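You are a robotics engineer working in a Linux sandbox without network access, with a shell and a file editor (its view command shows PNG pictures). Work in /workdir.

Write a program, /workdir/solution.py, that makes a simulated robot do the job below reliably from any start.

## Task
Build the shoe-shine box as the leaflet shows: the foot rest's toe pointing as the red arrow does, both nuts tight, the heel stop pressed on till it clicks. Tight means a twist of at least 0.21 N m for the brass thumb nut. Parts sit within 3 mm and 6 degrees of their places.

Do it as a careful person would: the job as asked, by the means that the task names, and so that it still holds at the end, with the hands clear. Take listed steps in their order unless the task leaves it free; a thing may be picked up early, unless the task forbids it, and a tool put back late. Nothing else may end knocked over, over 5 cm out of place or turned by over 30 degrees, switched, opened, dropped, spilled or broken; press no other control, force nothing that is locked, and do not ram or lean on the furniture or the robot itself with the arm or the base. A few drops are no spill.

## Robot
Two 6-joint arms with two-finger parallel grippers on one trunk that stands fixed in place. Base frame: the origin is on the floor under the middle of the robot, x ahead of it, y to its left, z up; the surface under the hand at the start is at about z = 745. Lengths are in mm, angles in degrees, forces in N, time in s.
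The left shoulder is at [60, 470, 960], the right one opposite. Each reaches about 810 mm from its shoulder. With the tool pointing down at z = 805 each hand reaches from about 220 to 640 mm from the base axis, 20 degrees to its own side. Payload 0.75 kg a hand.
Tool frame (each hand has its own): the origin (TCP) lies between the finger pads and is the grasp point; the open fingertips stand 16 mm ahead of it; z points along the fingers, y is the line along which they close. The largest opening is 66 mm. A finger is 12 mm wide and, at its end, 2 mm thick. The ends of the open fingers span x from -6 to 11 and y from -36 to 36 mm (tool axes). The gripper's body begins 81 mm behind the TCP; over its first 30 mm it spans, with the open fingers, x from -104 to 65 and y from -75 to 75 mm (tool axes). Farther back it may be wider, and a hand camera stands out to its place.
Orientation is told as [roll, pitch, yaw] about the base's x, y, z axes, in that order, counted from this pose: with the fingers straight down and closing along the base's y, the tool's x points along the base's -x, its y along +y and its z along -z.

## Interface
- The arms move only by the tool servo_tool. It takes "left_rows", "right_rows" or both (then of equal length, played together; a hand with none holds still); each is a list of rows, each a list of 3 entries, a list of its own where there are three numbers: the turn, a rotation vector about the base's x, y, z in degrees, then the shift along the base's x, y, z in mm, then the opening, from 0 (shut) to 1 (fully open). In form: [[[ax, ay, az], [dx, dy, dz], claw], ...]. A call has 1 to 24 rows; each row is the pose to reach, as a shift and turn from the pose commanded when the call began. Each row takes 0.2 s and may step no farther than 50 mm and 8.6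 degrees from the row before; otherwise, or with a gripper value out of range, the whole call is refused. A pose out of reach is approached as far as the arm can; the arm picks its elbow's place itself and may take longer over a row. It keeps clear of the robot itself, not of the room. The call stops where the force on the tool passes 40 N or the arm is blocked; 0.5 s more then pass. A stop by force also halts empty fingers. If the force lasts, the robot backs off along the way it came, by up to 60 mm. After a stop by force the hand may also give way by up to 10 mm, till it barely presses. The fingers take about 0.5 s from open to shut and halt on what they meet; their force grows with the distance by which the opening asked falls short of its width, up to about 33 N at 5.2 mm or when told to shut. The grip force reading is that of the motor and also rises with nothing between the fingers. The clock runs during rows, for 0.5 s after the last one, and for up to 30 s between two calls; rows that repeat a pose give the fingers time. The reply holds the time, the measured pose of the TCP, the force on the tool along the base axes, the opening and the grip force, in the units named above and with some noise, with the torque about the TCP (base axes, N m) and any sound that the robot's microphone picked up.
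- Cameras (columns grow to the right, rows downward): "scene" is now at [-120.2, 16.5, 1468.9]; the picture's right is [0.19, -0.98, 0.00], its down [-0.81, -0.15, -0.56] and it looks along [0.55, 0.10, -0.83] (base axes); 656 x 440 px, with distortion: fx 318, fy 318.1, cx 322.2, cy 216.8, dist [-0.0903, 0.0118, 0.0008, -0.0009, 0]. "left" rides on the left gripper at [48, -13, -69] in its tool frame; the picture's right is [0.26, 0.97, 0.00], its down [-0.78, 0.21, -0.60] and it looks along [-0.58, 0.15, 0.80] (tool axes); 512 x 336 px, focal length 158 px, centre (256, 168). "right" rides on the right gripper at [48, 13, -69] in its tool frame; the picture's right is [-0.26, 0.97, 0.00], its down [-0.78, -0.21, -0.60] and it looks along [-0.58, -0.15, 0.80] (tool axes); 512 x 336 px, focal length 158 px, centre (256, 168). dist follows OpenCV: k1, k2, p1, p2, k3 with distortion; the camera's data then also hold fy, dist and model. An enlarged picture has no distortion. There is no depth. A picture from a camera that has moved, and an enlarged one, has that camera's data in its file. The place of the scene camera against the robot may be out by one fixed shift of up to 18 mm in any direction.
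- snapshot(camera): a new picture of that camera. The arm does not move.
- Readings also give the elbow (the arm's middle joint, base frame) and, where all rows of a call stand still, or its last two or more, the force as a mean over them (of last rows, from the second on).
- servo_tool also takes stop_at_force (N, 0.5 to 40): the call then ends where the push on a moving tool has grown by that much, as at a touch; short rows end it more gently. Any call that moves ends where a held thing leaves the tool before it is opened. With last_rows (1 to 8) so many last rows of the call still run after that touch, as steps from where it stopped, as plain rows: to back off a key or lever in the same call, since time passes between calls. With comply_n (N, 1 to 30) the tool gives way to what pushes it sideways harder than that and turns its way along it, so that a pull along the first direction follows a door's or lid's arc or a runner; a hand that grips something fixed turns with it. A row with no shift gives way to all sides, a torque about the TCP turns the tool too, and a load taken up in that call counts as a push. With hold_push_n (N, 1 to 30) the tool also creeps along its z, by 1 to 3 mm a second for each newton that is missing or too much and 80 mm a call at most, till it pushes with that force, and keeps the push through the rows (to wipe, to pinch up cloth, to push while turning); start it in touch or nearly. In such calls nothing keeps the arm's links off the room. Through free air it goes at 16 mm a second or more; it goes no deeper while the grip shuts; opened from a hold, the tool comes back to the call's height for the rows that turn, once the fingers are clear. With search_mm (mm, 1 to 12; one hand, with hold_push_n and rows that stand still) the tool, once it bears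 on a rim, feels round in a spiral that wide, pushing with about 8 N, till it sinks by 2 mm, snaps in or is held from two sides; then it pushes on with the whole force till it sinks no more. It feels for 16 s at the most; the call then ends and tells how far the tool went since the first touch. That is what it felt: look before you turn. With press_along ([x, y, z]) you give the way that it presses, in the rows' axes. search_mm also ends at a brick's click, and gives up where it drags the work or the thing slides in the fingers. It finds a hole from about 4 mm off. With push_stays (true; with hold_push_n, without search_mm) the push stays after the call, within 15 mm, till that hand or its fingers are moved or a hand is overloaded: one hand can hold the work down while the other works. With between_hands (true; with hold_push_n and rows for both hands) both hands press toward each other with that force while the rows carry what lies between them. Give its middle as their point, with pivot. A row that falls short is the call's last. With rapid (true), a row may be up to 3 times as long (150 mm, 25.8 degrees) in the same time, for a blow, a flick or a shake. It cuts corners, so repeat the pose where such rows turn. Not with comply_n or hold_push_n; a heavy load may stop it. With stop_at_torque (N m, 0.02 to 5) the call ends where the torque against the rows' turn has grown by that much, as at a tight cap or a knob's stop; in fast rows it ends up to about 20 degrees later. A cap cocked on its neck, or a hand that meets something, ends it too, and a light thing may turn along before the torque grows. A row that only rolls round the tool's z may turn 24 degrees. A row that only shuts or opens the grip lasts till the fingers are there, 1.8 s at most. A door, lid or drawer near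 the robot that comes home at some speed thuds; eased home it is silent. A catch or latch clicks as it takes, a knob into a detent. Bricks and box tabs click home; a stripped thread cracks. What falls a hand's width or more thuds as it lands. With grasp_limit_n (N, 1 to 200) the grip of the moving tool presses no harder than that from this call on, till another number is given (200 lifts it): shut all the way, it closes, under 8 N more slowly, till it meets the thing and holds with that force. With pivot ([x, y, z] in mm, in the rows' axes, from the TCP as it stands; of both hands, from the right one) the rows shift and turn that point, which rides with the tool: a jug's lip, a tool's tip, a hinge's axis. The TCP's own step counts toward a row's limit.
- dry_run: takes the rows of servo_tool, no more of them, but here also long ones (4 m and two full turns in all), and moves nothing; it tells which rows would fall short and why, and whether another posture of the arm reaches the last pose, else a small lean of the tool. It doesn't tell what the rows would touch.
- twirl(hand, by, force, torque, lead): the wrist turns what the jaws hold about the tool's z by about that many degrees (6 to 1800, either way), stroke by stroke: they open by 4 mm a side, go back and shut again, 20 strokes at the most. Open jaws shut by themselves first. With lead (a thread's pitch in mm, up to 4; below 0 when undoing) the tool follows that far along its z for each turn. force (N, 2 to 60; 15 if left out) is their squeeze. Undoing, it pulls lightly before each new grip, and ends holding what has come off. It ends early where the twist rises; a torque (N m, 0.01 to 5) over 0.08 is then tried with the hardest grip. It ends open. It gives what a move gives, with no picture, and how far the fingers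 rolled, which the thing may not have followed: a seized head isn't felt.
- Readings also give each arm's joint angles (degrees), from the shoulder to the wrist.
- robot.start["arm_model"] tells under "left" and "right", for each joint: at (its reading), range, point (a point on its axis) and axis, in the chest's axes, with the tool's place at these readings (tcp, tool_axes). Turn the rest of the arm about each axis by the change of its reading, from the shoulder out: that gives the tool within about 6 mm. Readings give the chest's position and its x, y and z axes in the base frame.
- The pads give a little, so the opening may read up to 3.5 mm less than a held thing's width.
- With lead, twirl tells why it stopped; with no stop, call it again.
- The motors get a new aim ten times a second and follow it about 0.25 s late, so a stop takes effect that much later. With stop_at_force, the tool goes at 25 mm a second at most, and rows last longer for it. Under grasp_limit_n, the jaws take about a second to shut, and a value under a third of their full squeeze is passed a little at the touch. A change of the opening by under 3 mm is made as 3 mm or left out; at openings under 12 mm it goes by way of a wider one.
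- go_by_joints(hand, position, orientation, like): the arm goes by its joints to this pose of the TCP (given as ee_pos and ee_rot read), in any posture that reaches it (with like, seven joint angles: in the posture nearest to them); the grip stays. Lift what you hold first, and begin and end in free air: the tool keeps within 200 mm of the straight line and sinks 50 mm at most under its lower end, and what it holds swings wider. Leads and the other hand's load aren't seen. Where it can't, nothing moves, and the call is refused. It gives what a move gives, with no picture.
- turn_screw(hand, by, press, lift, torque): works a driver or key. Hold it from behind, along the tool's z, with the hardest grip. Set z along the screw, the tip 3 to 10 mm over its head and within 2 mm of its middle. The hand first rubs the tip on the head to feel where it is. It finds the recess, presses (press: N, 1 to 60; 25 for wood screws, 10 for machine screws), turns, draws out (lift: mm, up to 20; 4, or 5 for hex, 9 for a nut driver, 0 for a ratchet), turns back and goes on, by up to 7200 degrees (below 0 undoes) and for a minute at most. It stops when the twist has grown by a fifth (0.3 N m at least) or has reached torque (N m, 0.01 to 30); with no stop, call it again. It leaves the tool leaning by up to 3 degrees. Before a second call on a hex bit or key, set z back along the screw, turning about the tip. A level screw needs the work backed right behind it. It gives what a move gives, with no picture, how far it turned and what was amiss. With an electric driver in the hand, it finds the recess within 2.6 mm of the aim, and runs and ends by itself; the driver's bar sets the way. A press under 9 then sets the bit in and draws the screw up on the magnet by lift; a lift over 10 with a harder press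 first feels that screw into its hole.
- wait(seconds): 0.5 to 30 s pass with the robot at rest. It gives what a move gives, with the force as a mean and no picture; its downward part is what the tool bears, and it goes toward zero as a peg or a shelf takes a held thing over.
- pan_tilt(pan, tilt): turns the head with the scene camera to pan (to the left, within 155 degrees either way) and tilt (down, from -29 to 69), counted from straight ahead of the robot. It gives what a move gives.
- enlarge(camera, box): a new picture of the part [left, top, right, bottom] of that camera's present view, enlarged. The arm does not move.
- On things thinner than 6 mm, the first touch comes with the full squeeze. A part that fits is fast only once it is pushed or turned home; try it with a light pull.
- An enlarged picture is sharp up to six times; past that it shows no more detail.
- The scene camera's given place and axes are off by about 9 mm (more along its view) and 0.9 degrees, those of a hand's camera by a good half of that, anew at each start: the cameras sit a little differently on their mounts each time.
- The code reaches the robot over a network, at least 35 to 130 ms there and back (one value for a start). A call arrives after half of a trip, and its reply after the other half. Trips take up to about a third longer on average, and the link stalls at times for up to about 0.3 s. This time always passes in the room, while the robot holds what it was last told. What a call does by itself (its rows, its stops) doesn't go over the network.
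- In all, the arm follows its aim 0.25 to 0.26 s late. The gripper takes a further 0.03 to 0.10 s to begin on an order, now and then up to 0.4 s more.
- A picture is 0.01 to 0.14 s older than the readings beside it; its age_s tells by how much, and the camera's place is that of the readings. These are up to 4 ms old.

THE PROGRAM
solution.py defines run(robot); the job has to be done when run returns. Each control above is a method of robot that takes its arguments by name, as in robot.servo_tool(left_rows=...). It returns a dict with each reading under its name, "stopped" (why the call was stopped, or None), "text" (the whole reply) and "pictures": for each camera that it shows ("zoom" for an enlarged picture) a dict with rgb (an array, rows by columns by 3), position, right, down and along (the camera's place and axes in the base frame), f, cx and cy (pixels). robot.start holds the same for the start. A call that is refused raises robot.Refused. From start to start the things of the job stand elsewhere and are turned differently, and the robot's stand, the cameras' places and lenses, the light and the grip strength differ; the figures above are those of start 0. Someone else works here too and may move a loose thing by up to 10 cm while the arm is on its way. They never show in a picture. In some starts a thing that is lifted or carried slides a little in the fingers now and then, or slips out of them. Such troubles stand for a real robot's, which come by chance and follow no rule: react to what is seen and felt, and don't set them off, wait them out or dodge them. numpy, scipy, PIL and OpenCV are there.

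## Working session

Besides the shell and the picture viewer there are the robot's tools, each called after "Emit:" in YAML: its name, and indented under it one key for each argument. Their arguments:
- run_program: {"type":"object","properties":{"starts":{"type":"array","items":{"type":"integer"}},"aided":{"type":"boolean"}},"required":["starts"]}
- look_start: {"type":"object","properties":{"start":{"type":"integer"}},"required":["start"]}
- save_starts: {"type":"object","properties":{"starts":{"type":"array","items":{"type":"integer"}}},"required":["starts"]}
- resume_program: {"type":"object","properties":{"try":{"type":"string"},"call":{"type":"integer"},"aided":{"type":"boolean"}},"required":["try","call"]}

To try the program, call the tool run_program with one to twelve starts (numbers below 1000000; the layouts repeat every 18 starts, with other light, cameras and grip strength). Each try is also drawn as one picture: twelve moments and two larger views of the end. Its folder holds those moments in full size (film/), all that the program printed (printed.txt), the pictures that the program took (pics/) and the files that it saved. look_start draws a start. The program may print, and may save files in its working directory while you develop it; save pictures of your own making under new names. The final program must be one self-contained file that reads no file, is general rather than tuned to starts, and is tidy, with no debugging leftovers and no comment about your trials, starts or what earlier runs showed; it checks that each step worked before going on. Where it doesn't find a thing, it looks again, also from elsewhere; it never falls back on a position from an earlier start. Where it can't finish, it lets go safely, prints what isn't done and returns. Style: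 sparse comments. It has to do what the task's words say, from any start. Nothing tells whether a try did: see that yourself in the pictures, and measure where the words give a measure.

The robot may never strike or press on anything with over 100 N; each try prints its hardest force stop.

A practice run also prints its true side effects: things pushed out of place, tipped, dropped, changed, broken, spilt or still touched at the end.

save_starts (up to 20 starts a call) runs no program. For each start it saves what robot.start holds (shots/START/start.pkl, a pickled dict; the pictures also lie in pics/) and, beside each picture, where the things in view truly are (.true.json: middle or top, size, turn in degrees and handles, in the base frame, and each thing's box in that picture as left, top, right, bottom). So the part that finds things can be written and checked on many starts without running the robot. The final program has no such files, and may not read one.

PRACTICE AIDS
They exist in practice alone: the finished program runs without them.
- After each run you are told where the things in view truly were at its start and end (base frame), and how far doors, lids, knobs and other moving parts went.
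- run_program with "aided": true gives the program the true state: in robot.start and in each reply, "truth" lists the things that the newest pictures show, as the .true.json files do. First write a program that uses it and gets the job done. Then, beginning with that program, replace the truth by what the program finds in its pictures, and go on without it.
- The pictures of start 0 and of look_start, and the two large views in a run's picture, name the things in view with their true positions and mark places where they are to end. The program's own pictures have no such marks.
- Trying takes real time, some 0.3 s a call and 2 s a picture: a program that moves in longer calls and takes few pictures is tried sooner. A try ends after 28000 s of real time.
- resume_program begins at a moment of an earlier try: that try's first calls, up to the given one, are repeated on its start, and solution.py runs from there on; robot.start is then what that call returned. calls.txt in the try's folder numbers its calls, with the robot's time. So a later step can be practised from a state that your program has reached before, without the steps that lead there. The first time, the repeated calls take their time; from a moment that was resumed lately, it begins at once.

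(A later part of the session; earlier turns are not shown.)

```bash
cd /workdir; cat src/h_work.py
```

```text
# ---------------------------------------------------------------- handling

STROKE, TIGHT = 140 * DEG, 0.28
IN_HAND = spread((1.5, 0.5, 1.5), (1, 2, 1))


def about(thing, point, sigmas):
    """Covariance, in a held thing's axes, of a doubt that is given in the tool's axes at a point of the tool."""
    M = inv(thing.local)
    R, c = M[:3, :3], apply(M, point)
    J = np.block([[R, np.cross(np.eye(3), c) @ R], [np.zeros((3, 3)), R]])
    return J @ np.diag(sigmas ** 2) @ J.T


def askew(end, a, b):
    """The pose that moves the points `end` and `-end` by a and b."""
    return pose((a + b) / 2, rotmat(np.cross(end, a - b) / (2 * end @ end + 1e-9)))


def all_rolls(q):
    return [np.r_[q[:5], k * np.pi / 3] for k in range(6)]


class Shop(Bench):

    def look_pose(self, arm, G, thing=None):
        """A pose over a grasp from which the camera sees past the fingers, and all of a small thing."""
        obstacles, aim, points = self.obstacles(arm), apply(G, PAD), apply(G, PAD)[None]
        if thing and thing.model.radius < 65:
            aim, points = apply(thing.world, thing.model.centre), outline(thing)
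        farther = 30 * (self.looks[thing] // 2 % 3)
        for back, more in sorted(itertools.product((0, 30, 65), (0, 20, 45, 80)), key=sum):
            for ease in (0, 0.25, 0.5):
                R = rotmat(ease * unit(np.cross(G[:3, 2], -UP)) * acos(-G[2, 2])) @ G[:3, :3]
                M = pose(aim - R @ (24, 0, 62 + back + farther) + more * UP, R)
                q = arm.ik(M, True)
                if q is not None:
                    p = apply(inv(arm.fk(q) @ arm.mount), points)
                    if (HAND_FOCUS * abs(p[:, :2]) < p[:, 2:] * HAND_SIZE / 2).all() and arm.clearance(q, arm.opening, obstacles, None, 13) > 12:
                        return M
        return raised(G, 110)

    def approach(self, arm, thing, grasp):
        """Brings the open fingers over the thing; False if a close look shows that it lies otherwise."""
        arm.opening, self.surveyed = grasp.opening, False
        self.travel(arm, self.look_pose(arm, thing.world @ grasp.pose, thing))
        return self.inspect(arm, thing)

    def reach_down(self, arm, G):
        above = [arm.ik(backed(G, d) @ inv(arm.bias), True) for d in (45, 30, 16)]
        way = above[0] is not None and (arm.route(above[0], self.obstacles(arm)) or arm.sweep(arm.q, above[0], 20))
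        self.follow(arm, way and way + above[1:])
        self.settle(arm, backed(G, 16), within=2.5)
        self.straight(arm, G, 6)
        self.settle(arm, G, within=2)

    def back_off(self, *arms):
        paths = {arm: [arm.q] for arm in arms}
        for arm, distance in itertools.product(arms, (1, 8, 18, 30, 45)):
            q = arm.ik(backed(arm.fk(arm.q), distance), True)
            paths[arm].append(paths[arm][-1] if q is None else q)
        self.send({arm: arm.aims(path[1:]) for arm, path in paths.items()})

    def pick(self, arm, thing, grasp):
        self.reach_down(arm, thing.world @ grasp.pose)
        self.grip(arm, 0)
        if not grasp.width - 5 - 5 * (not grasp.fine) * (grasp.width > 28) < arm.width < grasp.width + 4:
            self.grip(arm, grasp.opening)
            self.back_off(arm)
            raise Setback("the fingers missed the %s" % thing.kind)
        self.relax(arm)
        self.hold(arm, thing, grasp)
        self.lift(arm)
        self.check_hold(arm)

    def lift(self, arm):
        """Draws the held thing straight up until it is free."""
        height = max(free_height(arm.held, self.present()) + 10, 20)
        if height > 45:
            self.shake(arm, [raised(arm.tool.world, h) for h in np.r_[1:height:3, [height] * 5]], 0.5)
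        else:
            self.follow(arm, [arm.ik(raised(arm.fk(arm.q), h), True) for h in np.r_[1, 4:height:6, height]], False)

    def hold(self, arm, thing, grasp):
        """The fingers square and centre what they take."""
        arm.held, arm.held_width, arm.grasp, arm.origin, arm.tries = thing, arm.width, grasp, (thing.parent, thing.local), 0
        thing.attach(arm.tool)
        self.looks[thing] = 0
        if grasp.fine:
            miss = untwist(pose(-PAD) @ thing.local @ grasp.pose @ pose(PAD)) * [1, 0, 1, 0, 1, 0]
            thing.local = pose(PAD) @ twist(miss) @ pose(-PAD) @ inv(grasp.pose)

    def check_hold(self, arm):
        thing = arm.held
        if not arm.gripping:
            raise Setback("the %s slipped out" % thing.kind)
        view, before = self.hand_view(arm, outline(thing, 8)), thing.local
        for scale, reach in ((1, 12), (3, 36), (6, 60)):
            doubt = IN_HAND * [scale, 1, scale, 1, scale, 1] if arm.grasp.fine else IN_HAND * scale
            edges, _ = fit([(view, thing)], {thing: about(thing, PAD, doubt)}, self.present(), reach)
            if edges[0].share() > 0.5:
                return
            thing.local = before

    def let_go(self, arm, parent=None):
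        self.relax(arm)
        arm.held.attach(parent)
        arm.held = arm.target = None
        self.grip(arm, arm.held_width + arm.grasp.opening - arm.grasp.width)
        self.back_off(arm)

    def put(self, arm, M):
        """Sets the held thing down at this pose."""
        thing = arm.held
        self.travel(arm, raised(M, 20 if thing.kind in WALLS else 14) @ inv(thing.local))
        self.check_hold(arm)
        self.straight(arm, raised(M, 5) @ inv(thing.local), 6)
        self.straight(arm, raised(M, -5) @ inv(thing.local), 2.5, False)
        self.let_go(arm)
        thing.local = rest_on(thing.kind, levelled(thing.world[:3, :3]), *apply(thing.world, thing.model.centre)[:2])

    def rake(self, thing, stroke):
        arm = stroke.arm
        if self.approach(arm, thing, stroke.grasp):
            before = thing.world
            self.reach_down(arm, before @ stroke.grasp.pose)
            self.straight(arm, before @ stroke.target, 6, False)
            self.back_off(arm)
            self.lost.append(thing)
            self.resurvey()
            if norm(thing.world[:3, 3] - before[:3, 3]) < 8:
                raise Setback("the %s doesn't come nearer" % thing.kind)

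    def trace_slip(self, arm):
        """A part that slipped out is in its place if it was over it, where it lay if it was barely lifted, and else lost."""
        thing, target, (parent, local) = arm.held, arm.target, arm.origin
        self.let_go(arm)
        if target:
            step, M = target
            thing.parent, thing.local = self.floor, raised(M, step.proud)
            self.verify(arm, thing, step, thing.local)
        elif norm(thing.world[:3, 3] - Frame(local, parent).world[:3, 3]) < 60:
            thing.parent, thing.local = parent, local
        else:
            self.lost.append(thing)

    def recover(self):
        """Frees the hands after a setback and finds out anew where things are."""
        for arm in self.arms:
            if arm.held:
                self.grip(arm, 0)
                if not arm.gripping:
                    self.trace_slip(arm)
                elif free_height(arm.held, self.present()) > 4:
                    self.lift(arm)
            arm.target = None
        self.resurvey()

    def stand_by(self, arm, *busy):
        """Sets the idle hand where its camera sees the box from the side, clear of the other arm's `busy` postures."""
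        centre, things = apply(self.floor.world, (0, 0, 110)), self.present() + [s for q in busy for s in self.other(arm).solids(q)]
        for distance, pitch, swing in ((470, 62, -14), (420, 58, -14), (360, 52, -14), (300, 45, -25), (300, 45, -50), (280, 40, 0)):
            M = self.overlook(arm, centre, distance, pitch, swing * arm.side, 0, 2)
            q = arm.ik(M)
            if q is not None and arm.strain(q) < 4 and arm.clearance(q, 66, things, None, 56) > 55:
                if abs(q - arm.q).max() > 4 * DEG:
                    self.travel(arm, M)
                    self.relax(arm)
                return
        self.park(arm)

    def work_views(self, arm, thing, M):
        """Pictures from all three cameras of where a part meets its mates."""
        model, things = thing.model, self.present()
        zone = np.vstack([apply(M, box(*zip(model.low - 22, np.minimum(model.high, (999, 999, 40)) + 12), 0)[0]), around(M[:3, 3], 60, -30)])
        views = [self.hand_view(arm, np.vstack([zone, outline(thing, 5)])), self.hand_view(self.other(arm), zone),
                 self.scene_view(self.scene_picture(zone), Frame(self.head.world))]
        still = [t for t in family(self.floor, things) if t is not thing]
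        for view, frame in ((views[1], self.other(arm).tool), (views[2], views[2].frame)):
            fit([(view, t) for t in still], {frame: spread(2, 0.25)}, things, 24, (5,))
        return views

    def align(self, arm, goal):
        """Looks at the held part and the box together; returns how high the part's higher end is above its goal."""
        thing = arm.held
        views = self.work_views(arm, thing, self.floor.world @ goal)
        if self.sight_box(arm, views, {thing: about(thing, PAD, IN_HAND)})[thing] < 0.3 or not arm.gripping:
            self.check_hold(arm)
            self.sight_box(arm, views, {thing: about(thing, PAD, IN_HAND)})
        return self.height(thing, goal)

    def misses(self, thing, goal, points):
        return apply(inv(self.floor.world @ goal) @ thing.world, points) - points

    def height(self, thing, goal):
        return self.misses(thing, goal, thing.model.body * [1, 1, 0])[:, 2].max()

    def holding_at(self, arm, M):
        """The tool pose that holds the part at a pose in the floor's frame."""
        return self.floor.world @ M @ inv(arm.held.local)

    def thread_in(self, arm, M, gate):
        """Lowers the held part past a gate, one end after the other, trying round the place where it is seen."""
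        goal, trim, pushes = raised(M, gate.height), np.zeros(3), 0
        for attempt in range(14):
            ends = self.misses(arm.held, goal, np.array([gate.end, -gate.end]))
            if ends[:, 2].max() < -2.2:
                return
            k = ends[:, 2].argmin()
            low, high, end = ends[k], ends[1 - k], gate.end * (1 - 2 * k)
            along, lead = unit(end), min(0.11 * norm(end), 8) * (gate.give > 0)
            if attempt:
                trim = np.clip(trim - 0.4 * (high - aimed) * [1, 1, 0] - 0.4 * trim, -2.5, 2.5)
            aimed = trim + rot_z(2.4 * attempt)[:, 0] * min(0.5 * attempt ** 0.5, 1.6)
            sideways, push = aimed - along * (aimed @ along), along * gate.give * min(1 + 0.4 * pushes, 2.2)
            if low[2] < -1.8:
                pushes += 1
                keys = [(5, push - 4.5 * UP, push + sideways + 4 * UP), (14, push - 6 * UP, push + sideways - 6 * UP)]
            elif lead:
                back = sideways - along * gate.give
                keys = [(4, back + 4 * UP, back + (4 + lead) * UP), (11, back - 4 * UP, back + (lead - 4) * UP),
                        (3, push - 4.5 * UP, push + sideways + 2 * UP), (10, push - 6 * UP, push + sideways - 6 * UP)]
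            else:
                keys = [(4, aimed + 4 * UP, aimed + 4 * UP), (15, aimed - 6 * UP, aimed - 6 * UP)]
            way = [np.array([low, high])]
            for rows, *key in keys + [(5, *keys[-1][1:])]:
                way += list(np.linspace(way[-1], key, rows + 1)[1:])
            self.shake(arm, [self.holding_at(arm, goal @ askew(end, *pair)) for pair in way[1:]], 1 + 0.06 * attempt)
            self.align(arm, goal)
        if self.height(arm.held, goal) > -2:
            raise Setback("the %s doesn't go in" % arm.held.kind)

    def seat(self, arm, M):
        self.straight(arm, self.holding_at(arm, raised(M, -3)), 4, False)
        height = self.align(arm, M)
        for deeper in (3, 5, 6):
            if height < 1.8:
                break
            heights = np.r_[np.linspace(max(height - 4, -3), -deeper, 10), [-deeper] * 6]
            self.shake(arm, [self.holding_at(arm, raised(M, h)) for h in heights])
            before, height = height, self.align(arm, M)
            if height > before - 0.3:
                break

    def insert(self, arm, step, M):
        thing, floor, top = arm.held, self.floor, step.gates[0].height
        hover = self.holding_at(arm, step.aside @ raised(M, top + HOVER))
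        q = arm.ik(hover, True)
        if q is None:
            raise Setback("the %s arm doesn't reach" % arm.name)
        if thing.kind == "nut":
            M = M @ flat(0, 0, 0, STROKE + q[5])
            hover = self.holding_at(arm, raised(M, top + HOVER))
        self.stand_by(self.other(arm), *(all_rolls(q) if thing.kind == "nut" else [q]))
        self.travel(arm, hover)
        self.check_hold(arm)
        arm.target = step, M
        self.align(arm, raised(M, top))
        if step.aside[0, 3]:
            self.straight(arm, self.holding_at(arm, raised(M, top + 7)), 3)
        self.clicked = False
        for gate in step.gates:
            if self.height(thing, M) > gate.height + 16:
                self.straight(arm, self.holding_at(arm, raised(M, gate.height + 6)), 4, False)
                self.align(arm, raised(M, gate.height))
            self.thread_in(arm, M, gate)
        if thing.kind == "nut":
            turns = [M @ flat(0, 0, 3.5, -a) for a in np.linspace(0, 2 * STROKE, 39)]
            self.follow(arm, [arm.ik(self.holding_at(arm, turn) @ inv(arm.bias), True) for turn in turns], False)
        elif not step.proud:
            self.seat(arm, M)
        self.let_go(arm, floor)
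        self.verify(arm, thing, step, raised(M, step.proud))

    def centre_on(self, arm, step, above=0.0):
        """Looks at a nut on its rod and sets the open fingers round it; returns how high it stands."""
        nut, floor, M = step.part, self.floor, step.poses[0]
        nut.local = raised(M, nut.local[2, 3] - M[2, 3])
        views = self.work_views(arm, nut, floor.world @ M)
        if self.sight_box(arm, views, {nut: spread((0.2, 0.2, 2), 0.3)})[nut] < 0.2:
            step.part = None
            raise Setback("the nut is not on its rod")
        self.settle(arm, pose(apply(floor.world @ M, (0, 0, 20.5 + above)), levelled(arm.tool.world[:3, :3])), within=1.2)
        return nut.local[2, 3] - M[2, 3]

    def twist_home(self, arm, goal):
        """Turns on in small steps; tells whether the twist reading got up to the goal."""
        twists = [0, 0]
        while len(twists) < 16 and arm.width > 27 and np.mean(twists[-3:]) < goal:
            self.roll(arm, 5 * DEG, stop_at_torque=0.6)
            twists.append(arm.twist)
        return np.mean(twists[-3:]) >= goal

    def tighten(self, step):
        """Runs a started nut down, stroke by stroke, and twists it tight."""
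        point = apply(self.floor.world @ step.poses[0], (0, 0, 47))
        arm = self.arms[int(point[1] < 30)]
        q = arm.ik(pose(point, slanted(arm, point, 0, 0, -STROKE / DEG)), True)
        if q is None:
            raise Setback("the %s arm doesn't reach the nut" % arm.name)
        self.stand_by(self.other(arm), *all_rolls(q))
        arm.opening = 39
        self.travel(arm, arm.fk(q))
        start = height = self.centre_on(arm, step, 26)
        self.centre_on(arm, step)
        friction, met, goal = [0.05], False, TIGHT
        for stroke in range(1, 19):
            self.grip(arm, 0)
            if arm.width < 26:
                met = True
            elif met and height < 1.8:
                step.done, goal = self.twist_home(arm, goal + np.mean(friction)), max(goal - 0.02, 0.23)
            else:
                self.roll(arm, 2 * STROKE, 12 * DEG, stop_at_torque=0.12)
                met = bool(self.reply["stopped"]) or arm.twist > 0.12 + np.mean(friction) or height < 0.6
            self.relax(arm)
            self.grip(arm, 39)
            if step.done or stroke > 4 and height > start - 0.7 > 5:
                break
            self.roll(arm, -STROKE - arm.q[5])
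            friction.append(-arm.twist)
            if met or stroke % 2 == 0:
                height = self.centre_on(arm, step)
        self.back_off(arm)
        if not step.done:
            step.part = step.part if height < 5.5 else None
            raise Setback("a nut doesn't get tight")
        step.part.local = step.poses[0]

    def reach_to_touch(self, arm, point, slant, opening, alone):
        """Brings the fingertips down on a point of the box; returns the posture."""
        arm.opening = opening
        self.travel(arm, raised(touch(arm, apply(self.floor.world, point), *slant), 35), alone)
        self.watch_floor(arm, point[0] / 70)
        G = touch(arm, apply(self.floor.world, point), *slant)
        self.straight(arm, raised(G, 9))
        self.settle(arm, raised(G, 9))
        self.straight(arm, G, 3, False)
        return arm.q

    def press_heel(self, step):
        """One hand holds the foot rest down while the other presses the heel stop until it clicks."""
        heel, points = step.part, np.array([(45, 0, 181), (-77, 0, 199)])
        places = apply(self.floor.world, points)
        holder, presser = arms = self.arms[::1 if places[0, 1] > places[1, 1] else -1]
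        hold, press = press_slants(arms, places)
        self.lean(holder, self.reach_to_touch(holder, points[0], hold, 18, True), np.linspace(1, 8, 5))
        try:
            q, force = self.reach_to_touch(presser, points[1], press, 0, False), 0
            while not self.clicked and force < 45 and presser.force[2] < 32:
                self.lean(presser, q, force + np.arange(1, 4))
                force += 3
            self.lean(presser, q, np.linspace(force, 0, 6))
            self.back_off(presser)
        finally:
            self.relax(holder)
            self.back_off(holder)
        if not self.clicked:
            step.part = None
            self.stand_by(self.arms[0], self.arms[1].q)
            self.verify(self.arms[1], heel, step, raised(heel.local, step.poses[0][2, 3] + step.proud - heel.local[2, 3]))
            raise Setback("the heel stop doesn't click")
        heel.local, step.done = raised(heel.local, -step.proud), True

    def verify(self, arm, thing, step, M):
        """Ticks the step off if the part is seen in its place, or fits the pictures as well there as anywhere."""
        views = self.work_views(arm, thing, self.floor.world @ M)
        for again in range(1 + (thing.kind == "post")):
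            if again:
                self.turn_post(thing, views)
            share = self.sight_box(arm, views, {thing: spread(2.5, 2.5)}, least=0)[thing]
        found, miss = thing.local, inv(M) @ thing.local
        turn = acos(miss[2, 2]) if thing.kind in ROUND else norm(rotvec(miss[:3, :3]))
        close = norm(apply(miss, thing.model.centre) - thing.model.centre) < 2.7 and turn < 5.5 * DEG
        supports = []
        for thing.local in (found, M):
            edges, _ = fit([(view, thing) for view in views], {thing: spread(0.15, 0.15)}, self.present())
            supports.append(sum(e.support() for e in edges))
        if share > 0.25 and (close or supports[1] > 0.95 * supports[0] and turn < 45 * DEG):
            step.part, step.done, thing.local = thing, not step.proud, M
        else:
            thing.local = found if share > 0.25 else M

    def carry(self, poses, holds):
        """Both hands lift the floor by its rods and take it through the poses."""
        floor, holds = self.floor, dict(zip(self.arms, holds))
        for arm, hold in holds.items():
            arm.opening = 26
            self.travel(arm, self.look_pose(arm, rod_grasp(arm, floor.world, *hold)), arm is self.arms[0])
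            self.watch_floor(arm, hold[0])
            self.reach_down(arm, rod_grasp(arm, floor.world, *hold))
        poses = [floor.world] + poses[1:]
        way = [raised(poses[0], h) for h in (1, 5, 10, 15)]
        for A, B in zip(poses, poses[1:]):
            n = int(shift_between(A, B, floor.model) / 14) + 1
            way += [raised(blend(A, B, (k + 1) / n), 15) for k in range(n)]
        paths = {arm: [arm.ik(rod_grasp(arm, M, *hold) @ inv(arm.bias), True) for M in way] for arm, hold in holds.items()}
        try:
            for arm in self.arms:
                arm.opening = 0
            self.send({arm: [arm.aim] * 3 for arm in self.arms})
            if not all(1.5 < arm.width < 9 and all(q is not None for q in paths[arm]) for arm in self.arms):
                raise Setback("the hands can't carry the box")
            for part in (slice(4), slice(4, None)):
                self.send({arm: arm.aims(path[part]) for arm, path in paths.items()})
        finally:
            k = np.argmin(sum(norm(np.array([arm.q + 9 if q is None else q for q in path]) - arm.q, axis=1) for arm, path in paths.items()))
            floor.local = raised(way[k], TABLE_Z - way[k][2, 3])
            heights = np.linspace(way[k][2, 3] - TABLE_Z, -1, 6)
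            self.send({arm: arm.aims([arm.ik(rod_grasp(arm, raised(floor.world, h), *hold) @ inv(arm.bias), True) for h in heights])
                       for arm, hold in holds.items()})
            for arm in self.arms:
                arm.opening = 26
            self.send({arm: [arm.aim_for(arm.q, 0)] * 3 for arm in self.arms})
            self.back_off(*self.arms)
        for arm, hold in holds.items():
            self.watch_floor(arm, hold[0], (5, 2), 25)

    def watch_floor(self, arm, end, *leeways):
        """Refits the box from a look at one end of it."""
        self.sight_box(arm, [self.hand_view(arm, around(apply(self.floor.world, (70 * end, 0, 21)), 105, 110))], {}, *leeways)
```

```bash
cd /workdir; cat src/f_plan.py src/i_job.py
```

```text
# ---------------------------------------------------------------- planning

Grasp = namedtuple("Grasp", "pose width opening cost fine")
Gate = namedtuple("Gate", "height end give")
Move = namedtuple("Move", "cost arm grasp target")
PAD = np.array([4.0, 0.0, 12.0])
HOVER, SPARE = 9.0, 13.0
WALLS = ("side wall", "end wall", "divider")


class Step:
    """One part's place in the floor's frame.

    A gate is a height at which the part meets its mates, with one of its two ends and how far the mates give.
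    A part that has to be fastened stands `proud` of its place until then.
    """

    def __init__(self, kind, place, turns, *gates, aside=0, proud=0):
        self.kind, self.poses, self.aside, self.proud = kind, [place @ turn for turn in turns], flat(aside, 0), proud
        self.gates = [Gate(height, np.array([x, y, 0.0]), give) for height, x, y, give in gates]
        self.side = 1 if kind in WALLS + ("post",) else -1
        self.part, self.done = None, False


def leaflet_steps():
    any_turn = [flat(0, 0, 0, a * DEG) for a in range(0, 360, 30)]
    return [[Step("post", flat(112 * a, 66 * b, 7, k * np.pi / 2), [EYE], (14, 0, 0, 0)) for k, (a, b) in enumerate(CORNERS)],
            [Step("side wall", flat(0, 73.5 * s, 21), HALF_TURNS, (84, 104, 0, 1.5)) for s in SIGNS],
            [Step("end wall", flat(119.5 * s, 0, 21, np.pi / 2), HALF_TURNS, (84, 58, 0, 1.2), aside=11 * s) for s in SIGNS],
            [Step("divider", flat(0, 0, 21, np.pi / 2), HALF_TURNS, (55, 70, 0, 1.2), (18, 73, 0, 0))],
            [Step("rail", flat(112 * s, 0, 105), HALF_TURNS, (38, 0, 0, 0), (23, 0, 0, 0), (12, 0, 66, 0)) for s in SIGNS],
            [Step("bridge", flat(0, 0, 119), HALF_TURNS, (24, 112, 0, 0), (9, 112, 0, 0))],
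            [Step("nut", flat(112 * s, 0, 133), any_turn, (10, 0, 0, 0), proud=5.7) for s in SIGNS],
            [Step("pillar", flat(45 * s, 0, 133), any_turn, (11, 0, 0, 0)) for s in SIGNS],
            [Step("foot rest", flat(0, 0, 168), [EYE], (11, 45, 0, 0))],
            [Step("heel stop", flat(-77, 0, 181), HALF_TURNS, (9, 0, 0, 0), proud=1.4)]]


def grasps_at(pad, point, azimuth, width, tilts, cost=0.0, fine=True):
    """Tool poses in a part's frame that close along a level line; only `fine` ones are used to fit the part."""
    for tilt, roll in itertools.product(tilts, (0, np.pi)):
        R = rot_z(azimuth * DEG) @ rot_y(tilt * DEG) @ DOWN @ rot_z(roll)
        yield Grasp(pose(point - R @ pad, R), width, min(width + SPARE, 66), cost, fine)


@functools.lru_cache(None)
def grasps(kind):
    some, many, circle, sides = range(-36, 37, 6), [*range(-110, 111, 10), -55, 55], range(0, 180, 15), range(0, 360, 90)
    sets = {
        "post": [((0, 0, z), a, 28, many, c) for z, c in ((78, 0), (86, 0.3), (58, 0.5)) for a in (0, 90)]
        + [((0, 0, 107), a, 8, (45, 52, 57, 62), 1.5, False) for a in range(0, 360, 10)]
        + [(rot_z((a + off) * DEG) @ (4, 0, z), a + off, 28 + 0.3 * abs(off), (70, 90, 110), 1 + abs(off) / 12, False)
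           for z in (22, 32, 58, 78) for a in sides for off in (-22, -12, 12, 22)]
        + [(rot_z(a * DEG) @ (shallow, 0, z), a, 28, range(60, 121, 15), 0.8 + shallow / 10, False)
           for z in (22, 32, 44, 80) for a in sides for shallow in (0, 7)],
        "side wall": [((x * s, 0, 41), 0, 6, some, c) for x, c in ((11, 0), (35, 1.5)) for s in SIGNS],
        "end wall": [((x * s, 0, z), 0, 6, some, (x / 36) ** 2 + (z - 69) / 10) for x in (16, 22, 28, 34) for z in (69, 75) for s in SIGNS],
        "divider": [((x, 0, 42), 0, 6, some, abs(x) / 25) for x in (-25, 0, 25)],
        "rail": [((0, y, 8.5), 90, 28, some, abs(y) / 30, abs(y) < 30) for y in (-68, -45, -20, 0, 20, 45, 68)],
        "bridge": [((x, 0, 8.5), 0, 40, some, abs(x) / 25, abs(x) < 30) for x in (-75, -18, 0, 18, 75)],
        "foot rest": [((x, 0, 8), 0, 51 + 0.126 * (x + 20), some, abs(x - 5) / 25, abs(x) < 30) for x in (-40, -15, 5, 25)],
        "nut": [((0, 0, 7.5), a, 29, (0,)) for a in circle] + [((0, 0, 10), a, 29, (-35, -25, -15, 15, 25, 35), 0, False) for a in circle],
        "pillar": [((0, 0, 28), a, 28, range(-48, 49, 12)) for a in circle],
        "heel stop": [((0, 0, 10), a, w, tilts, (a == 0) / 3, tilts is not some) for a, w in ((90, 17.8), (0, 37.6)) for tilts in ((0,), some)]}
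    model, pad = MODELS[kind], PAD * [kind != "nut", 1, 1]
    return [g for s in sets[kind] for g in grasps_at(pad, *s)
            if gap(BODY, g.pose, model, EYE, 9) > 8 and gap(blind_fingers(round(g.opening)), g.pose, model, EYE, 3) > 2]


def backed(M, distance):
    """The tool drawn upward within the plane of its fingers."""
    return pose(distance * unit(UP - M[2, 1] * M[:3, 1])) @ M


def levelled(R):
    """The nearest turn with one of its axes plumb."""
    k = np.argmax(abs(R[2]))
    axis = R[:, k] * np.sign(R[2, k])
    return rotmat(unit(np.cross(axis, UP)) * acos(axis[2])) @ R


def heading(arm, point):
    return np.arctan2(*(point - arm.shoulder)[1::-1])


def cheapest(moves):
    return sorted((m for m in moves if m.cost < np.inf), key=lambda m: m.cost)


def effort(arm, M, rise, lean=False):
    """Strain of working at a tool pose and `rise` above it; with `lean`, the tool may lean to reach."""
    if M[2, 2] > -0.25:
        return np.inf
    costs = []
    for wanted in (M, raised(M, rise)):
        reached = arm.leaned(wanted) if lean else wanted
        q = arm.ik(reached)
        if q is None:
            return np.inf
        costs.append(arm.strain(q) + (norm(reached[:3, 2] - wanted[:3, 2]) / (2 * DEG)) ** 2)
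    return max(costs)


def roomy(arm, M, grasp, things, least=2.0):
    """Whether the hand can come to this grasp, shut there and leave."""
    stages = [(0, grasp.opening), (14, grasp.opening), (30, grasp.opening), (50, grasp.opening), (0, grasp.width)]
    postures = ((arm.ik(backed(M, d), True), width) for d, width in stages)
    return all(q is not None and arm.clearance(q, width, things, None, max(least, 0) + 1) > least for q, width in postures)


def free_height(thing, things):
    """How far a thing has to go up to be out of whatever it stands in."""
    return next((h for h in range(4, 100, 4) if all(
        gap(thing.model, raised(thing.world, h), t.model, t.world, 3) > 2 for t in things if t is not thing)), 100)


def picks(arms, thing, things):
    """The grasps that are in reach and free, the easiest first."""
    others, rise = [t for t in things if t is not thing], free_height(thing, things) + 2
    moves = cheapest(Move(g.cost + 0.6 * effort(arm, thing.world @ g.pose, rise, True), arm, g, None)
                     for arm in arms for g in grasps(thing.kind))
    for narrower, least in ((0, 2), (5, 0.5), (6, -2.5)):
        tight = (m._replace(grasp=m.grasp._replace(opening=m.grasp.opening - narrower)) for m in moves[:260])
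        free = [m for m in tight if roomy(m.arm, thing.world @ m.grasp.pose, m.grasp, others, least)]
        if free:
            break
    return free


def fittings(moves, floor, steps):
    """Each pick carried on to each open place."""
    return cheapest(Move(m.cost + 0.7 * (m.arm.side != step.side) + 1.5 * effort(m.arm, floor @ M @ m.grasp.pose, step.gates[0].height + HOVER),
                         m.arm, m.grasp, (step, M)) for m in moves if m.grasp.fine for step in steps for M in step.poses)


def direct_move(moves, thing, floor, steps, things):
    others = [t for t in things if t is not thing]
    return next((m for least in (5.5, 1)[thing.kind not in WALLS:] for m in fittings(moves, floor, steps)
                 if roomy(m.arm, floor @ m.target[1] @ m.grasp.pose, m.grasp, others, least)), None)


def takers(arms, kind, floor, steps, upright):
    """Grasps that lead on from a resting part, with what is then left to do as their cost."""
    ends = fittings([Move(g.cost, arm, g, None) for arm in arms for g in grasps(kind)], floor, steps)
    best = []
    for arm in arms:
        own = cheapest({id(m.grasp): m for m in ends[::-1] if m.arm is arm and (upright or m.grasp.pose[2, 2] > -0.87)}.values())
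        best += own[:24] if upright else own[:36]
    worker = next(arm for arm in arms if arm.side == steps[0].side)
    if kind == "post":
        return best + [Move(3.0, worker, g, None) for g in grasps(kind) if not upright and g.cost == 0 and abs(g.pose[2, 2] + 0.7) < 0.08]
    return best + [Move(2.2 + g.cost, worker, g, None) for g in grasps(kind) if not g.fine][::3]


def free_spots(table, taken):
    """Spots on the bare table, and the room around each."""
    spots = np.array([p for p in itertools.product(range(250, 700, 25), range(-550, 680, 25)) if cv2.pointPolygonTest(table, p, True) > 50])
    for model, M in taken:
        spots = spots[model.distance(apply(inv(M), np.c_[spots, np.full(len(spots), TABLE_Z + 3)])) > 0]
    room = cKDTree(np.vstack([apply(M, model.cloud) for model, M in taken])[:, :2]).query(spots)[0]
    return spots[room > 34], room[room > 34]


def staged_move(arms, moves, thing, floor, steps, things, table, keep_off):
    """One of the picks, carried on to a free spot on the table from which the part is fitted most easily."""
    others, kind, source = [t for t in things if t is not thing], thing.kind, thing.world
    taken = [(t.model, t.world) for t in others] + [(MODELS["floor"], M) for M in keep_off]
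    rests = [np.eye(3)] + [levelled(source[:3, :3])] * int(source[2, 2] < 0.9)
    moves = moves[:8] + moves[8::len(moves) // (8 if len(rests) == 1 else 40) + 1]
    spots, room = free_spots(table, taken)
    if not moves or not len(spots):
        return None
    giver = norm(spots - moves[0].arm.shoulder[:2], axis=1)
    taker = norm(spots - next(arm for arm in arms if arm.side == steps[0].side).shoulder[:2], axis=1)
    away, roominess = norm(spots - source[:2, 3], axis=1), np.minimum(room, 60 + thing.model.radius / 2)
    ranks = [abs(taker - 450) / 4 + away / 10, abs(giver - 590) / 2 + away / 20, np.maximum(np.maximum(giver, taker), 550) / 2 + away / 4]
    chosen, options = [], []
    for n, rank in enumerate(ranks):
        for k in np.argsort(rank - roominess):
            if len(chosen) < 6 * (n + 1) and all(norm(spots[k] - spots[j]) > 40 for j in chosen):
                chosen.append(k)
    for rest in rests:
        later = takers(arms, kind, floor, steps, rest is rests[0])
        for k, yaw in itertools.product(chosen, range(0, 360, 15 if kind not in ROUND else 45)):
            M = rest_on(kind, rot_z(yaw * DEG) @ rest, *spots[k])
            if room[k] > thing.model.radius + 18 or all(gap(thing.model, M, model, W, 19) > 18 for model, W in taken):
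                puts = cheapest(m._replace(cost=m.cost + 0.6 * effort(m.arm, M @ m.grasp.pose, 8)) for m in moves)[:2]
                takes = puts and cheapest(m._replace(cost=m.cost + 0.6 * effort(m.arm, M @ m.grasp.pose, 8)) for m in later)[:3]
                crowding = (max(90 - room[k], 0) / 60) ** 2 + away[k] / 1000
                options += [(a.cost + b.cost + crowding, M, (a, b)) for a in puts for b in takes]
                options += [(a.cost + 8 + taker[k] / 200 + crowding, M, (a,)) for a in puts[:1]]
    for cost, M, pair in sorted(options, key=lambda o: o[0]):
        if all(roomy(m.arm, M @ m.grasp.pose, m.grasp, others) for m in pair):
            return Move(cost, pair[0].arm, pair[0].grasp, M)
    return None


def rake_move(arms, thing, things):
    """A stroke of the shut fingers that draws a low part nearer: the grasp is its first pose, the target its last."""
    others, model, strokes = [t for t in things if t is not thing], thing.model, []
    longest = model.lengthwise * (model.high - model.low)
    for arm, share, swing in itertools.product(arms, (-0.42, 0.42), (0, -30, 30)):
        point = apply(thing.world, model.centre + share * longest) * [1, 1, 0] + (TABLE_Z + 7) * UP
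        out = rot_z(heading(arm, point) + swing * DEG)[:, 0]
        crossed = [t for t in others if gap(model, pose(-50 * out) @ thing.world, t.model, t.world, 3) < 2]
        for tilt, behind in itertools.product(range(0, 55, 3), range(20, 60, 2)):
            turns = [rot_z(heading(arm, point)) @ rot_y(-a * DEG) @ DOWN for a in (tilt, 0.75 * tilt)]
            A, B = (pose(point + d * out - R @ TIP, R) for d, R in zip((behind, -65), turns))
            postures = [arm.ik(M) for M in (A, raised(A, 20), blend(A, B, 0.5), B)]
            if all(q is not None for q in postures) and gap(blind_fingers(0), A, model, thing.world) > 5 - tilt / 6 and all(
                    arm.clearance(q, 0, others, None, 2) > 1 for q in postures):
                cost = arm.strain(postures[0]) + abs(swing) / 30 + sum(1 if t.model.radius < 30 else 9 for t in crossed)
                strokes.append(Move(cost, arm, Grasp(inv(thing.world) @ A, 0, 0, 0, False), inv(thing.world) @ B))
                break
    return min(strokes, key=lambda m: m.cost, default=None)


def slanted(arm, point, tilt, swing, roll):
    """A tool that leans back toward its shoulder, or `swing` degrees aside of it."""
    return rot_z(heading(arm, point) + swing * DEG) @ rot_y(-tilt * DEG) @ DOWN @ rot_z(roll * DEG)


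def apart(arms, postures):
    return min(gap(*a, *b, 60) for a in arms[0].shape(postures[0], 66)[:3] for b in arms[1].shape(postures[1], 66)[:3])


def touch(arm, point, *slant):
    """The tool pose with the lowest corner of its fingertips on a point."""
    R = slanted(arm, point, *slant)
    return pose(point - R @ (TIP - [np.clip(50 * R[2, 0], -5, 5), 0, 0]), R)


def press_slants(arms, points):
    """Slants for the hand that holds down and the one that presses, as upright as they can be side by side."""
    slants = list(itertools.product(range(0, 50, 5), (0, -25, 25), (0, 180)))
    ranked = [sorted((effort(arm, touch(arm, p, *s), 35) + weight * (s[0] / 30) ** 2, s) for s in slants)
              for arm, p, weight in zip(arms, points, (0, 2))]
    for (a, hold), (b, press) in sorted(itertools.product(*ranked), key=lambda pair: pair[0][0] + pair[1][0]):
        if a + b < np.inf and all(apart(arms, [arms[0].ik(touch(arms[0], points[0], *hold)),
                                               arms[1].ik(raised(touch(arms[1], points[1], *press), h))]) > 24 for h in (0, 35)):
            return hold, press
    raise Setback("the hands can't both reach the foot rest")


def rod_grasp(arm, floor, end, *slant):
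    p = apply(floor, (112 * end, 0, 120))
    R = slanted(arm, p, *slant)
    return pose(p - R @ PAD, R)


def rod_holds(arms, poses, ends, fitted):
    """A hold on its rod for each arm that lasts through these poses of the floor, with the postures."""
    ranked = []
    for arm, end in zip(arms, ends):
        holds = [(end, *h) for h in itertools.product(range(0, 60, 6), (0, -25, 25, -70, 70), (0, 180))]
        costs = [max(effort(arm, rod_grasp(arm, M, *h), 15) for M in (poses[0], poses[len(poses) // 2], poses[-1])) for h in holds]
        ranked.append([(c, h) for c, h in sorted(zip(costs, holds))[:30] if c < 4.5 and all(
            gap(blind_fingers(26), inv(M) @ rod_grasp(arm, M, *h), t.model, t.local, 4) > 3 for t in fitted for M in (poses[0], poses[-1]))][:12])
    for (_, left), (_, right) in sorted(itertools.product(*ranked), key=lambda pair: pair[0][0] + pair[1][0]):
        postures = [[arm.ik(rod_grasp(arm, M, *h)) for arm, h in zip(arms, (left, right))] for M in poses]
        if all(q is not None for qs in postures for q in qs) and all(apart(arms, qs) > 20 for qs in postures[::2]):
            return (left, right), postures
    return None


def stretch(arm, floor):
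    """How far the arm has to reach to the farthest wall."""
    return norm(apply(floor, [(119, 0, 0), (-119, 0, 0), (0, 73, 0), (0, -73, 0)])[:, :2] - arm.shoulder[:2], axis=1).max()


def floor_move(arms, worker, floor, things):
    """How to carry the floor by its rods to where the worker reaches it well: legs of (poses, holds), and what is in the way."""
    fixed = [t for t in things if t.kind in ("rack", "leaflet")]
    parts = [t for t in things if t.parent is None and t is not floor and t not in fixed]
    model, start = floor.model, floor.world
    before = {t: gap(model, start, t.model, t.world, 15) for t in fixed + parts}

    def touched(poses, among, margin):
        return [t for t in among if before[t] < 2 and t in parts
                or any(gap(model, M, t.model, t.world, 15) < min(margin, before[t] - 1.5) for M in poses)]

    sites = []
    for x, y, turn, way in itertools.product(range(302, 440, 12), range(0, 190, 10), (0, -8, 8, -15, 15, -22, 22), SIGNS):
        M = flat(x, y * worker.side, TABLE_Z, (90 * way + turn) * DEG)
        swing, far = abs(wrap(yaw_of(M) - yaw_of(start))), stretch(worker, M)
        if apply(M, model.body)[:, 0].min() > 198 and swing < 115 * DEG and far < 604:
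            sites.append(((max(far - 532, 0) / 25) ** 2 + x / 50 + y / 150 + (turn / 12) ** 2 + swing, M))
    sites = itertools.islice(((c, M) for c, M in sorted(sites, key=lambda s: s[0])
                              if all(gap(model, M, t.model, t.world, 12) > 11 for t in fixed)), 12)
    ways = []
    for cost, M in sites:
        for dx, dy, share in [(0, 0, 0.5)] + list(itertools.product((-50, 0, -115), (-60, -120, 0), (0, 0.5, 1))):
            via = pose((start[:3, 3] + M[:3, 3]) / 2 + (dx, dy, 0), blend(start, M, share)[:3, :3])
            poses = [blend(A, B, k / 8) for A, B in ((start, via), (via, M)) for k in range(1, 9)]
            if min(apply(P, model.body)[:, 0].min() for P in poses) > 196 and not touched(poses, fixed, 10):
                in_way = touched(poses[1::2], parts, 14)
                ways.append((cost + len(in_way) + np.hypot(dx, dy) / 200 + abs(share - 0.5) / 2, [start] + poses))
                if not in_way or len(ways) % 4 == 0:
                    break
    for _, poses in sorted(ways, key=lambda w: w[0]):
        ends = [np.sign(poses[-1][1, 0]) * arm.side for arm in arms]
        for cuts in ((0, 16), (0, 8, 16), (0, 3, 9, 16)):
            legs = [(poses[a:b + 1], rod_holds(arms, poses[a:b + 1], ends, family(floor, things)[1:])) for a, b in zip(cuts, cuts[1:])]
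            if all(holds for _, holds in legs):
                brushed = [t for t in parts if any(arm.clearance(q, 40, [t], None, 13) < 12
                                                   for _, holds in legs for qs in holds[1][::2] for arm, q in zip(arms, qs))]
                return [(leg, holds[0]) for leg, holds in legs], list(dict.fromkeys(touched(poses, parts, 14) + brushed))
    return None


# ---------------------------------------------------------------- the job

SITES = {side: flat(302, 110 * side, TABLE_Z, np.pi / 2) for side in SIGNS}


class Job(Shop):

    def __init__(self, robot):
        super().__init__(robot)
        self.steps, self.site, self.site_pose, self.setbacks = leaflet_steps(), None, EYE, 0

    def undone(self):
        return [step.kind for group in self.steps for step in group if not step.done]

    def open_steps(self, kind=None):
        """What is left of the leaflet's first unfinished step, or of the step for this kind."""
        groups = ([step for step in group if not step.done and kind in (None, step.kind)] for group in self.steps)
        return next((group for group in groups if group), [])

    def staging(self, thing, moves, keep_off=()):
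        steps = self.open_steps(thing.kind)
        site = SITES[steps[0].side] @ HALF_TURNS[int(yaw_of(self.floor.world) < 0)]
        floor = self.floor.world if self.site == steps[0].side else site
        keep_off = list(keep_off) + [M for side, M in SITES.items() if side < (self.site or 2)]
        return staged_move(self.arms, moves, thing, floor, steps, self.present(), self.table, keep_off)

    def shift(self, thing, move):
        """Makes a planned move: to a place in the box or to a spot on the table."""
        if move.arm.held or self.approach(move.arm, thing, move.grasp):
            if not move.arm.held:
                self.pick(move.arm, thing, move.grasp)
            if isinstance(move.target, tuple):
                self.insert(move.arm, *move.target)
            else:
                self.put(move.arm, move.target)

    def clear_away(self, things, keep_off):
        """Takes the first of the things that can be moved off these poses of the floor; tells whether there is one."""
        for thing in things:
            move = self.staging(thing, picks(self.arms, thing, self.present()), keep_off)
            if move:
                self.shift(thing, move)
                return True
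        return False

    def make_room(self, parts):
        """Clears away the nearest loose neighbour of parts that can't be taken."""
        room = [flat(*part.world[:2, 3], TABLE_Z, yaw) for part in parts for yaw in (0, np.pi / 2)]
        crowd = [t for t in self.present() if t.kind in KIT and t.parent is None and any(gap(self.floor.model, M, t.model, t.world) < 0 for M in room)]
        return self.clear_away(sorted(crowd, key=lambda t: min(gap(t.model, t.world, p.model, p.world, 150) for p in parts)), room)

    def bring_floor(self, worker):
        """Carries the box to where the worker reaches it well, after clearing its way."""
        if stretch(worker, self.floor.world) > 550:
            legs, in_way = floor_move(self.arms, worker, self.floor, self.present()) or ([], [])
            if not legs and self.setbacks < 2:
                raise Setback("the box can't be brought within reach")
            if self.clear_away(in_way, [M for poses, _ in legs for M in poses[::2]]):
                return
            if not self.surveyed:
                return self.resurvey()
            for poses, holds in legs:
                self.carry(poses, holds)
            if in_way:
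                self.resurvey()
        self.site, self.site_pose = worker.side, self.floor.world

    def place_one(self, steps):
        """Fits the handiest part, or first brings it to a better place."""
        things, floor, fitted = self.present(), self.floor.world, [step.part for group in self.steps for step in group]
        parts = [t for t in things if t.kind == steps[0].kind and t not in fitted]
        if not parts:
            raise Setback("no %s is to be found" % steps[0].kind)
        parts = [t for t in parts if t.parent is self.floor] or parts
        options = {t: picks(self.arms, t, things) for t in parts}
        direct = [(m, t) for t in parts for m in [direct_move(options[t], t, floor, steps, things)] if m]
        move, thing = min(direct, key=lambda o: o[0].cost, default=(None, None))
        if steps[0].kind not in WALLS and (move is None or move.cost > 1.5):
            for t in [thing] if move else sorted(parts, key=lambda t: options[t][0].cost if options[t] else np.inf):
                staged = self.staging(t, options[t])
                if staged and (move is None or staged.cost + 0.3 < move.cost):
                    return self.shift(t, staged)
        if move:
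            return self.shift(thing, move)
        if self.setbacks and self.make_room(parts):
            return
        for thing in parts:
            stroke = rake_move(self.arms, thing, things)
            if stroke:
                return self.rake(thing, stroke)
        if self.setbacks % 2:
            self.lose(parts[0])
        raise Setback("no %s can be taken" % steps[0].kind)

    def as_held(self, arm):
        return [Move(0, arm, arm.grasp._replace(pose=inv(arm.held.local), cost=0), None)]

    def go_on_with(self, arm):
        """Plans anew for a part that is still in the hand."""
        thing, steps, move = arm.held, self.open_steps(), None
        if thing.kind == steps[0].kind and self.site == steps[0].side:
            move = direct_move(self.as_held(arm), thing, self.floor.world, steps, self.present() if thing.kind not in WALLS else [])
        arm.tries += 1
        if move and arm.tries < 3:
            self.shift(thing, move)
        else:
            self.set_aside(arm)

    def set_aside(self, arm):
        """Sets the held part on a free spot, or back where it was taken."""
        thing, (parent, local) = arm.held, arm.origin
        move = thing.kind not in WALLS and self.staging(thing, self.as_held(arm))
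        if move:
            self.put(arm, move.target)
        elif parent is not self.floor:
            self.put(arm, Frame(local, parent).world)
            thing.parent, thing.local = parent, local
        else:
            raise Setback("there is no place for the %s" % thing.kind)

    def advance(self):
        if not self.ready:
            return self.prepare()
        steps = self.open_steps()
        if shift_between(self.site_pose, self.floor.world, self.floor.model) > 25:
            self.site = None
        for arm in self.arms:
            if arm.held:
                return self.go_on_with(arm)
        if self.site != steps[0].side:
            return self.bring_floor(self.arms[steps[0].side < 0])
        for step in steps:
            if step.part:
                return self.tighten(step) if step.kind == "nut" else self.press_heel(step)
        self.place_one(steps)

    def build(self):
        trouble = False
        for _ in range(160):
            left = len(self.undone())
            if not left or self.setbacks > 8:
                break
            try:
                if trouble and self.ready:
                    self.recover()
                else:
                    self.advance()
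                trouble = False
            except Exception as setback:
                print("Setback:", setback)
                self.setbacks, trouble = self.setbacks + 1, True
            if len(self.undone()) < left:
                self.setbacks = 0

    def finish(self):
        for arm in self.arms:
            with suppress(Setback):
                if arm.held:
                    self.set_aside(arm)
                self.park(arm)
        left = Counter(self.undone())
        print("Not done: " + ", ".join("%s (%d)" % item for item in left.items()) if left else "The box is built.")


def run(robot):
    job = Job(robot)
    job.build()
    job.finish()
```

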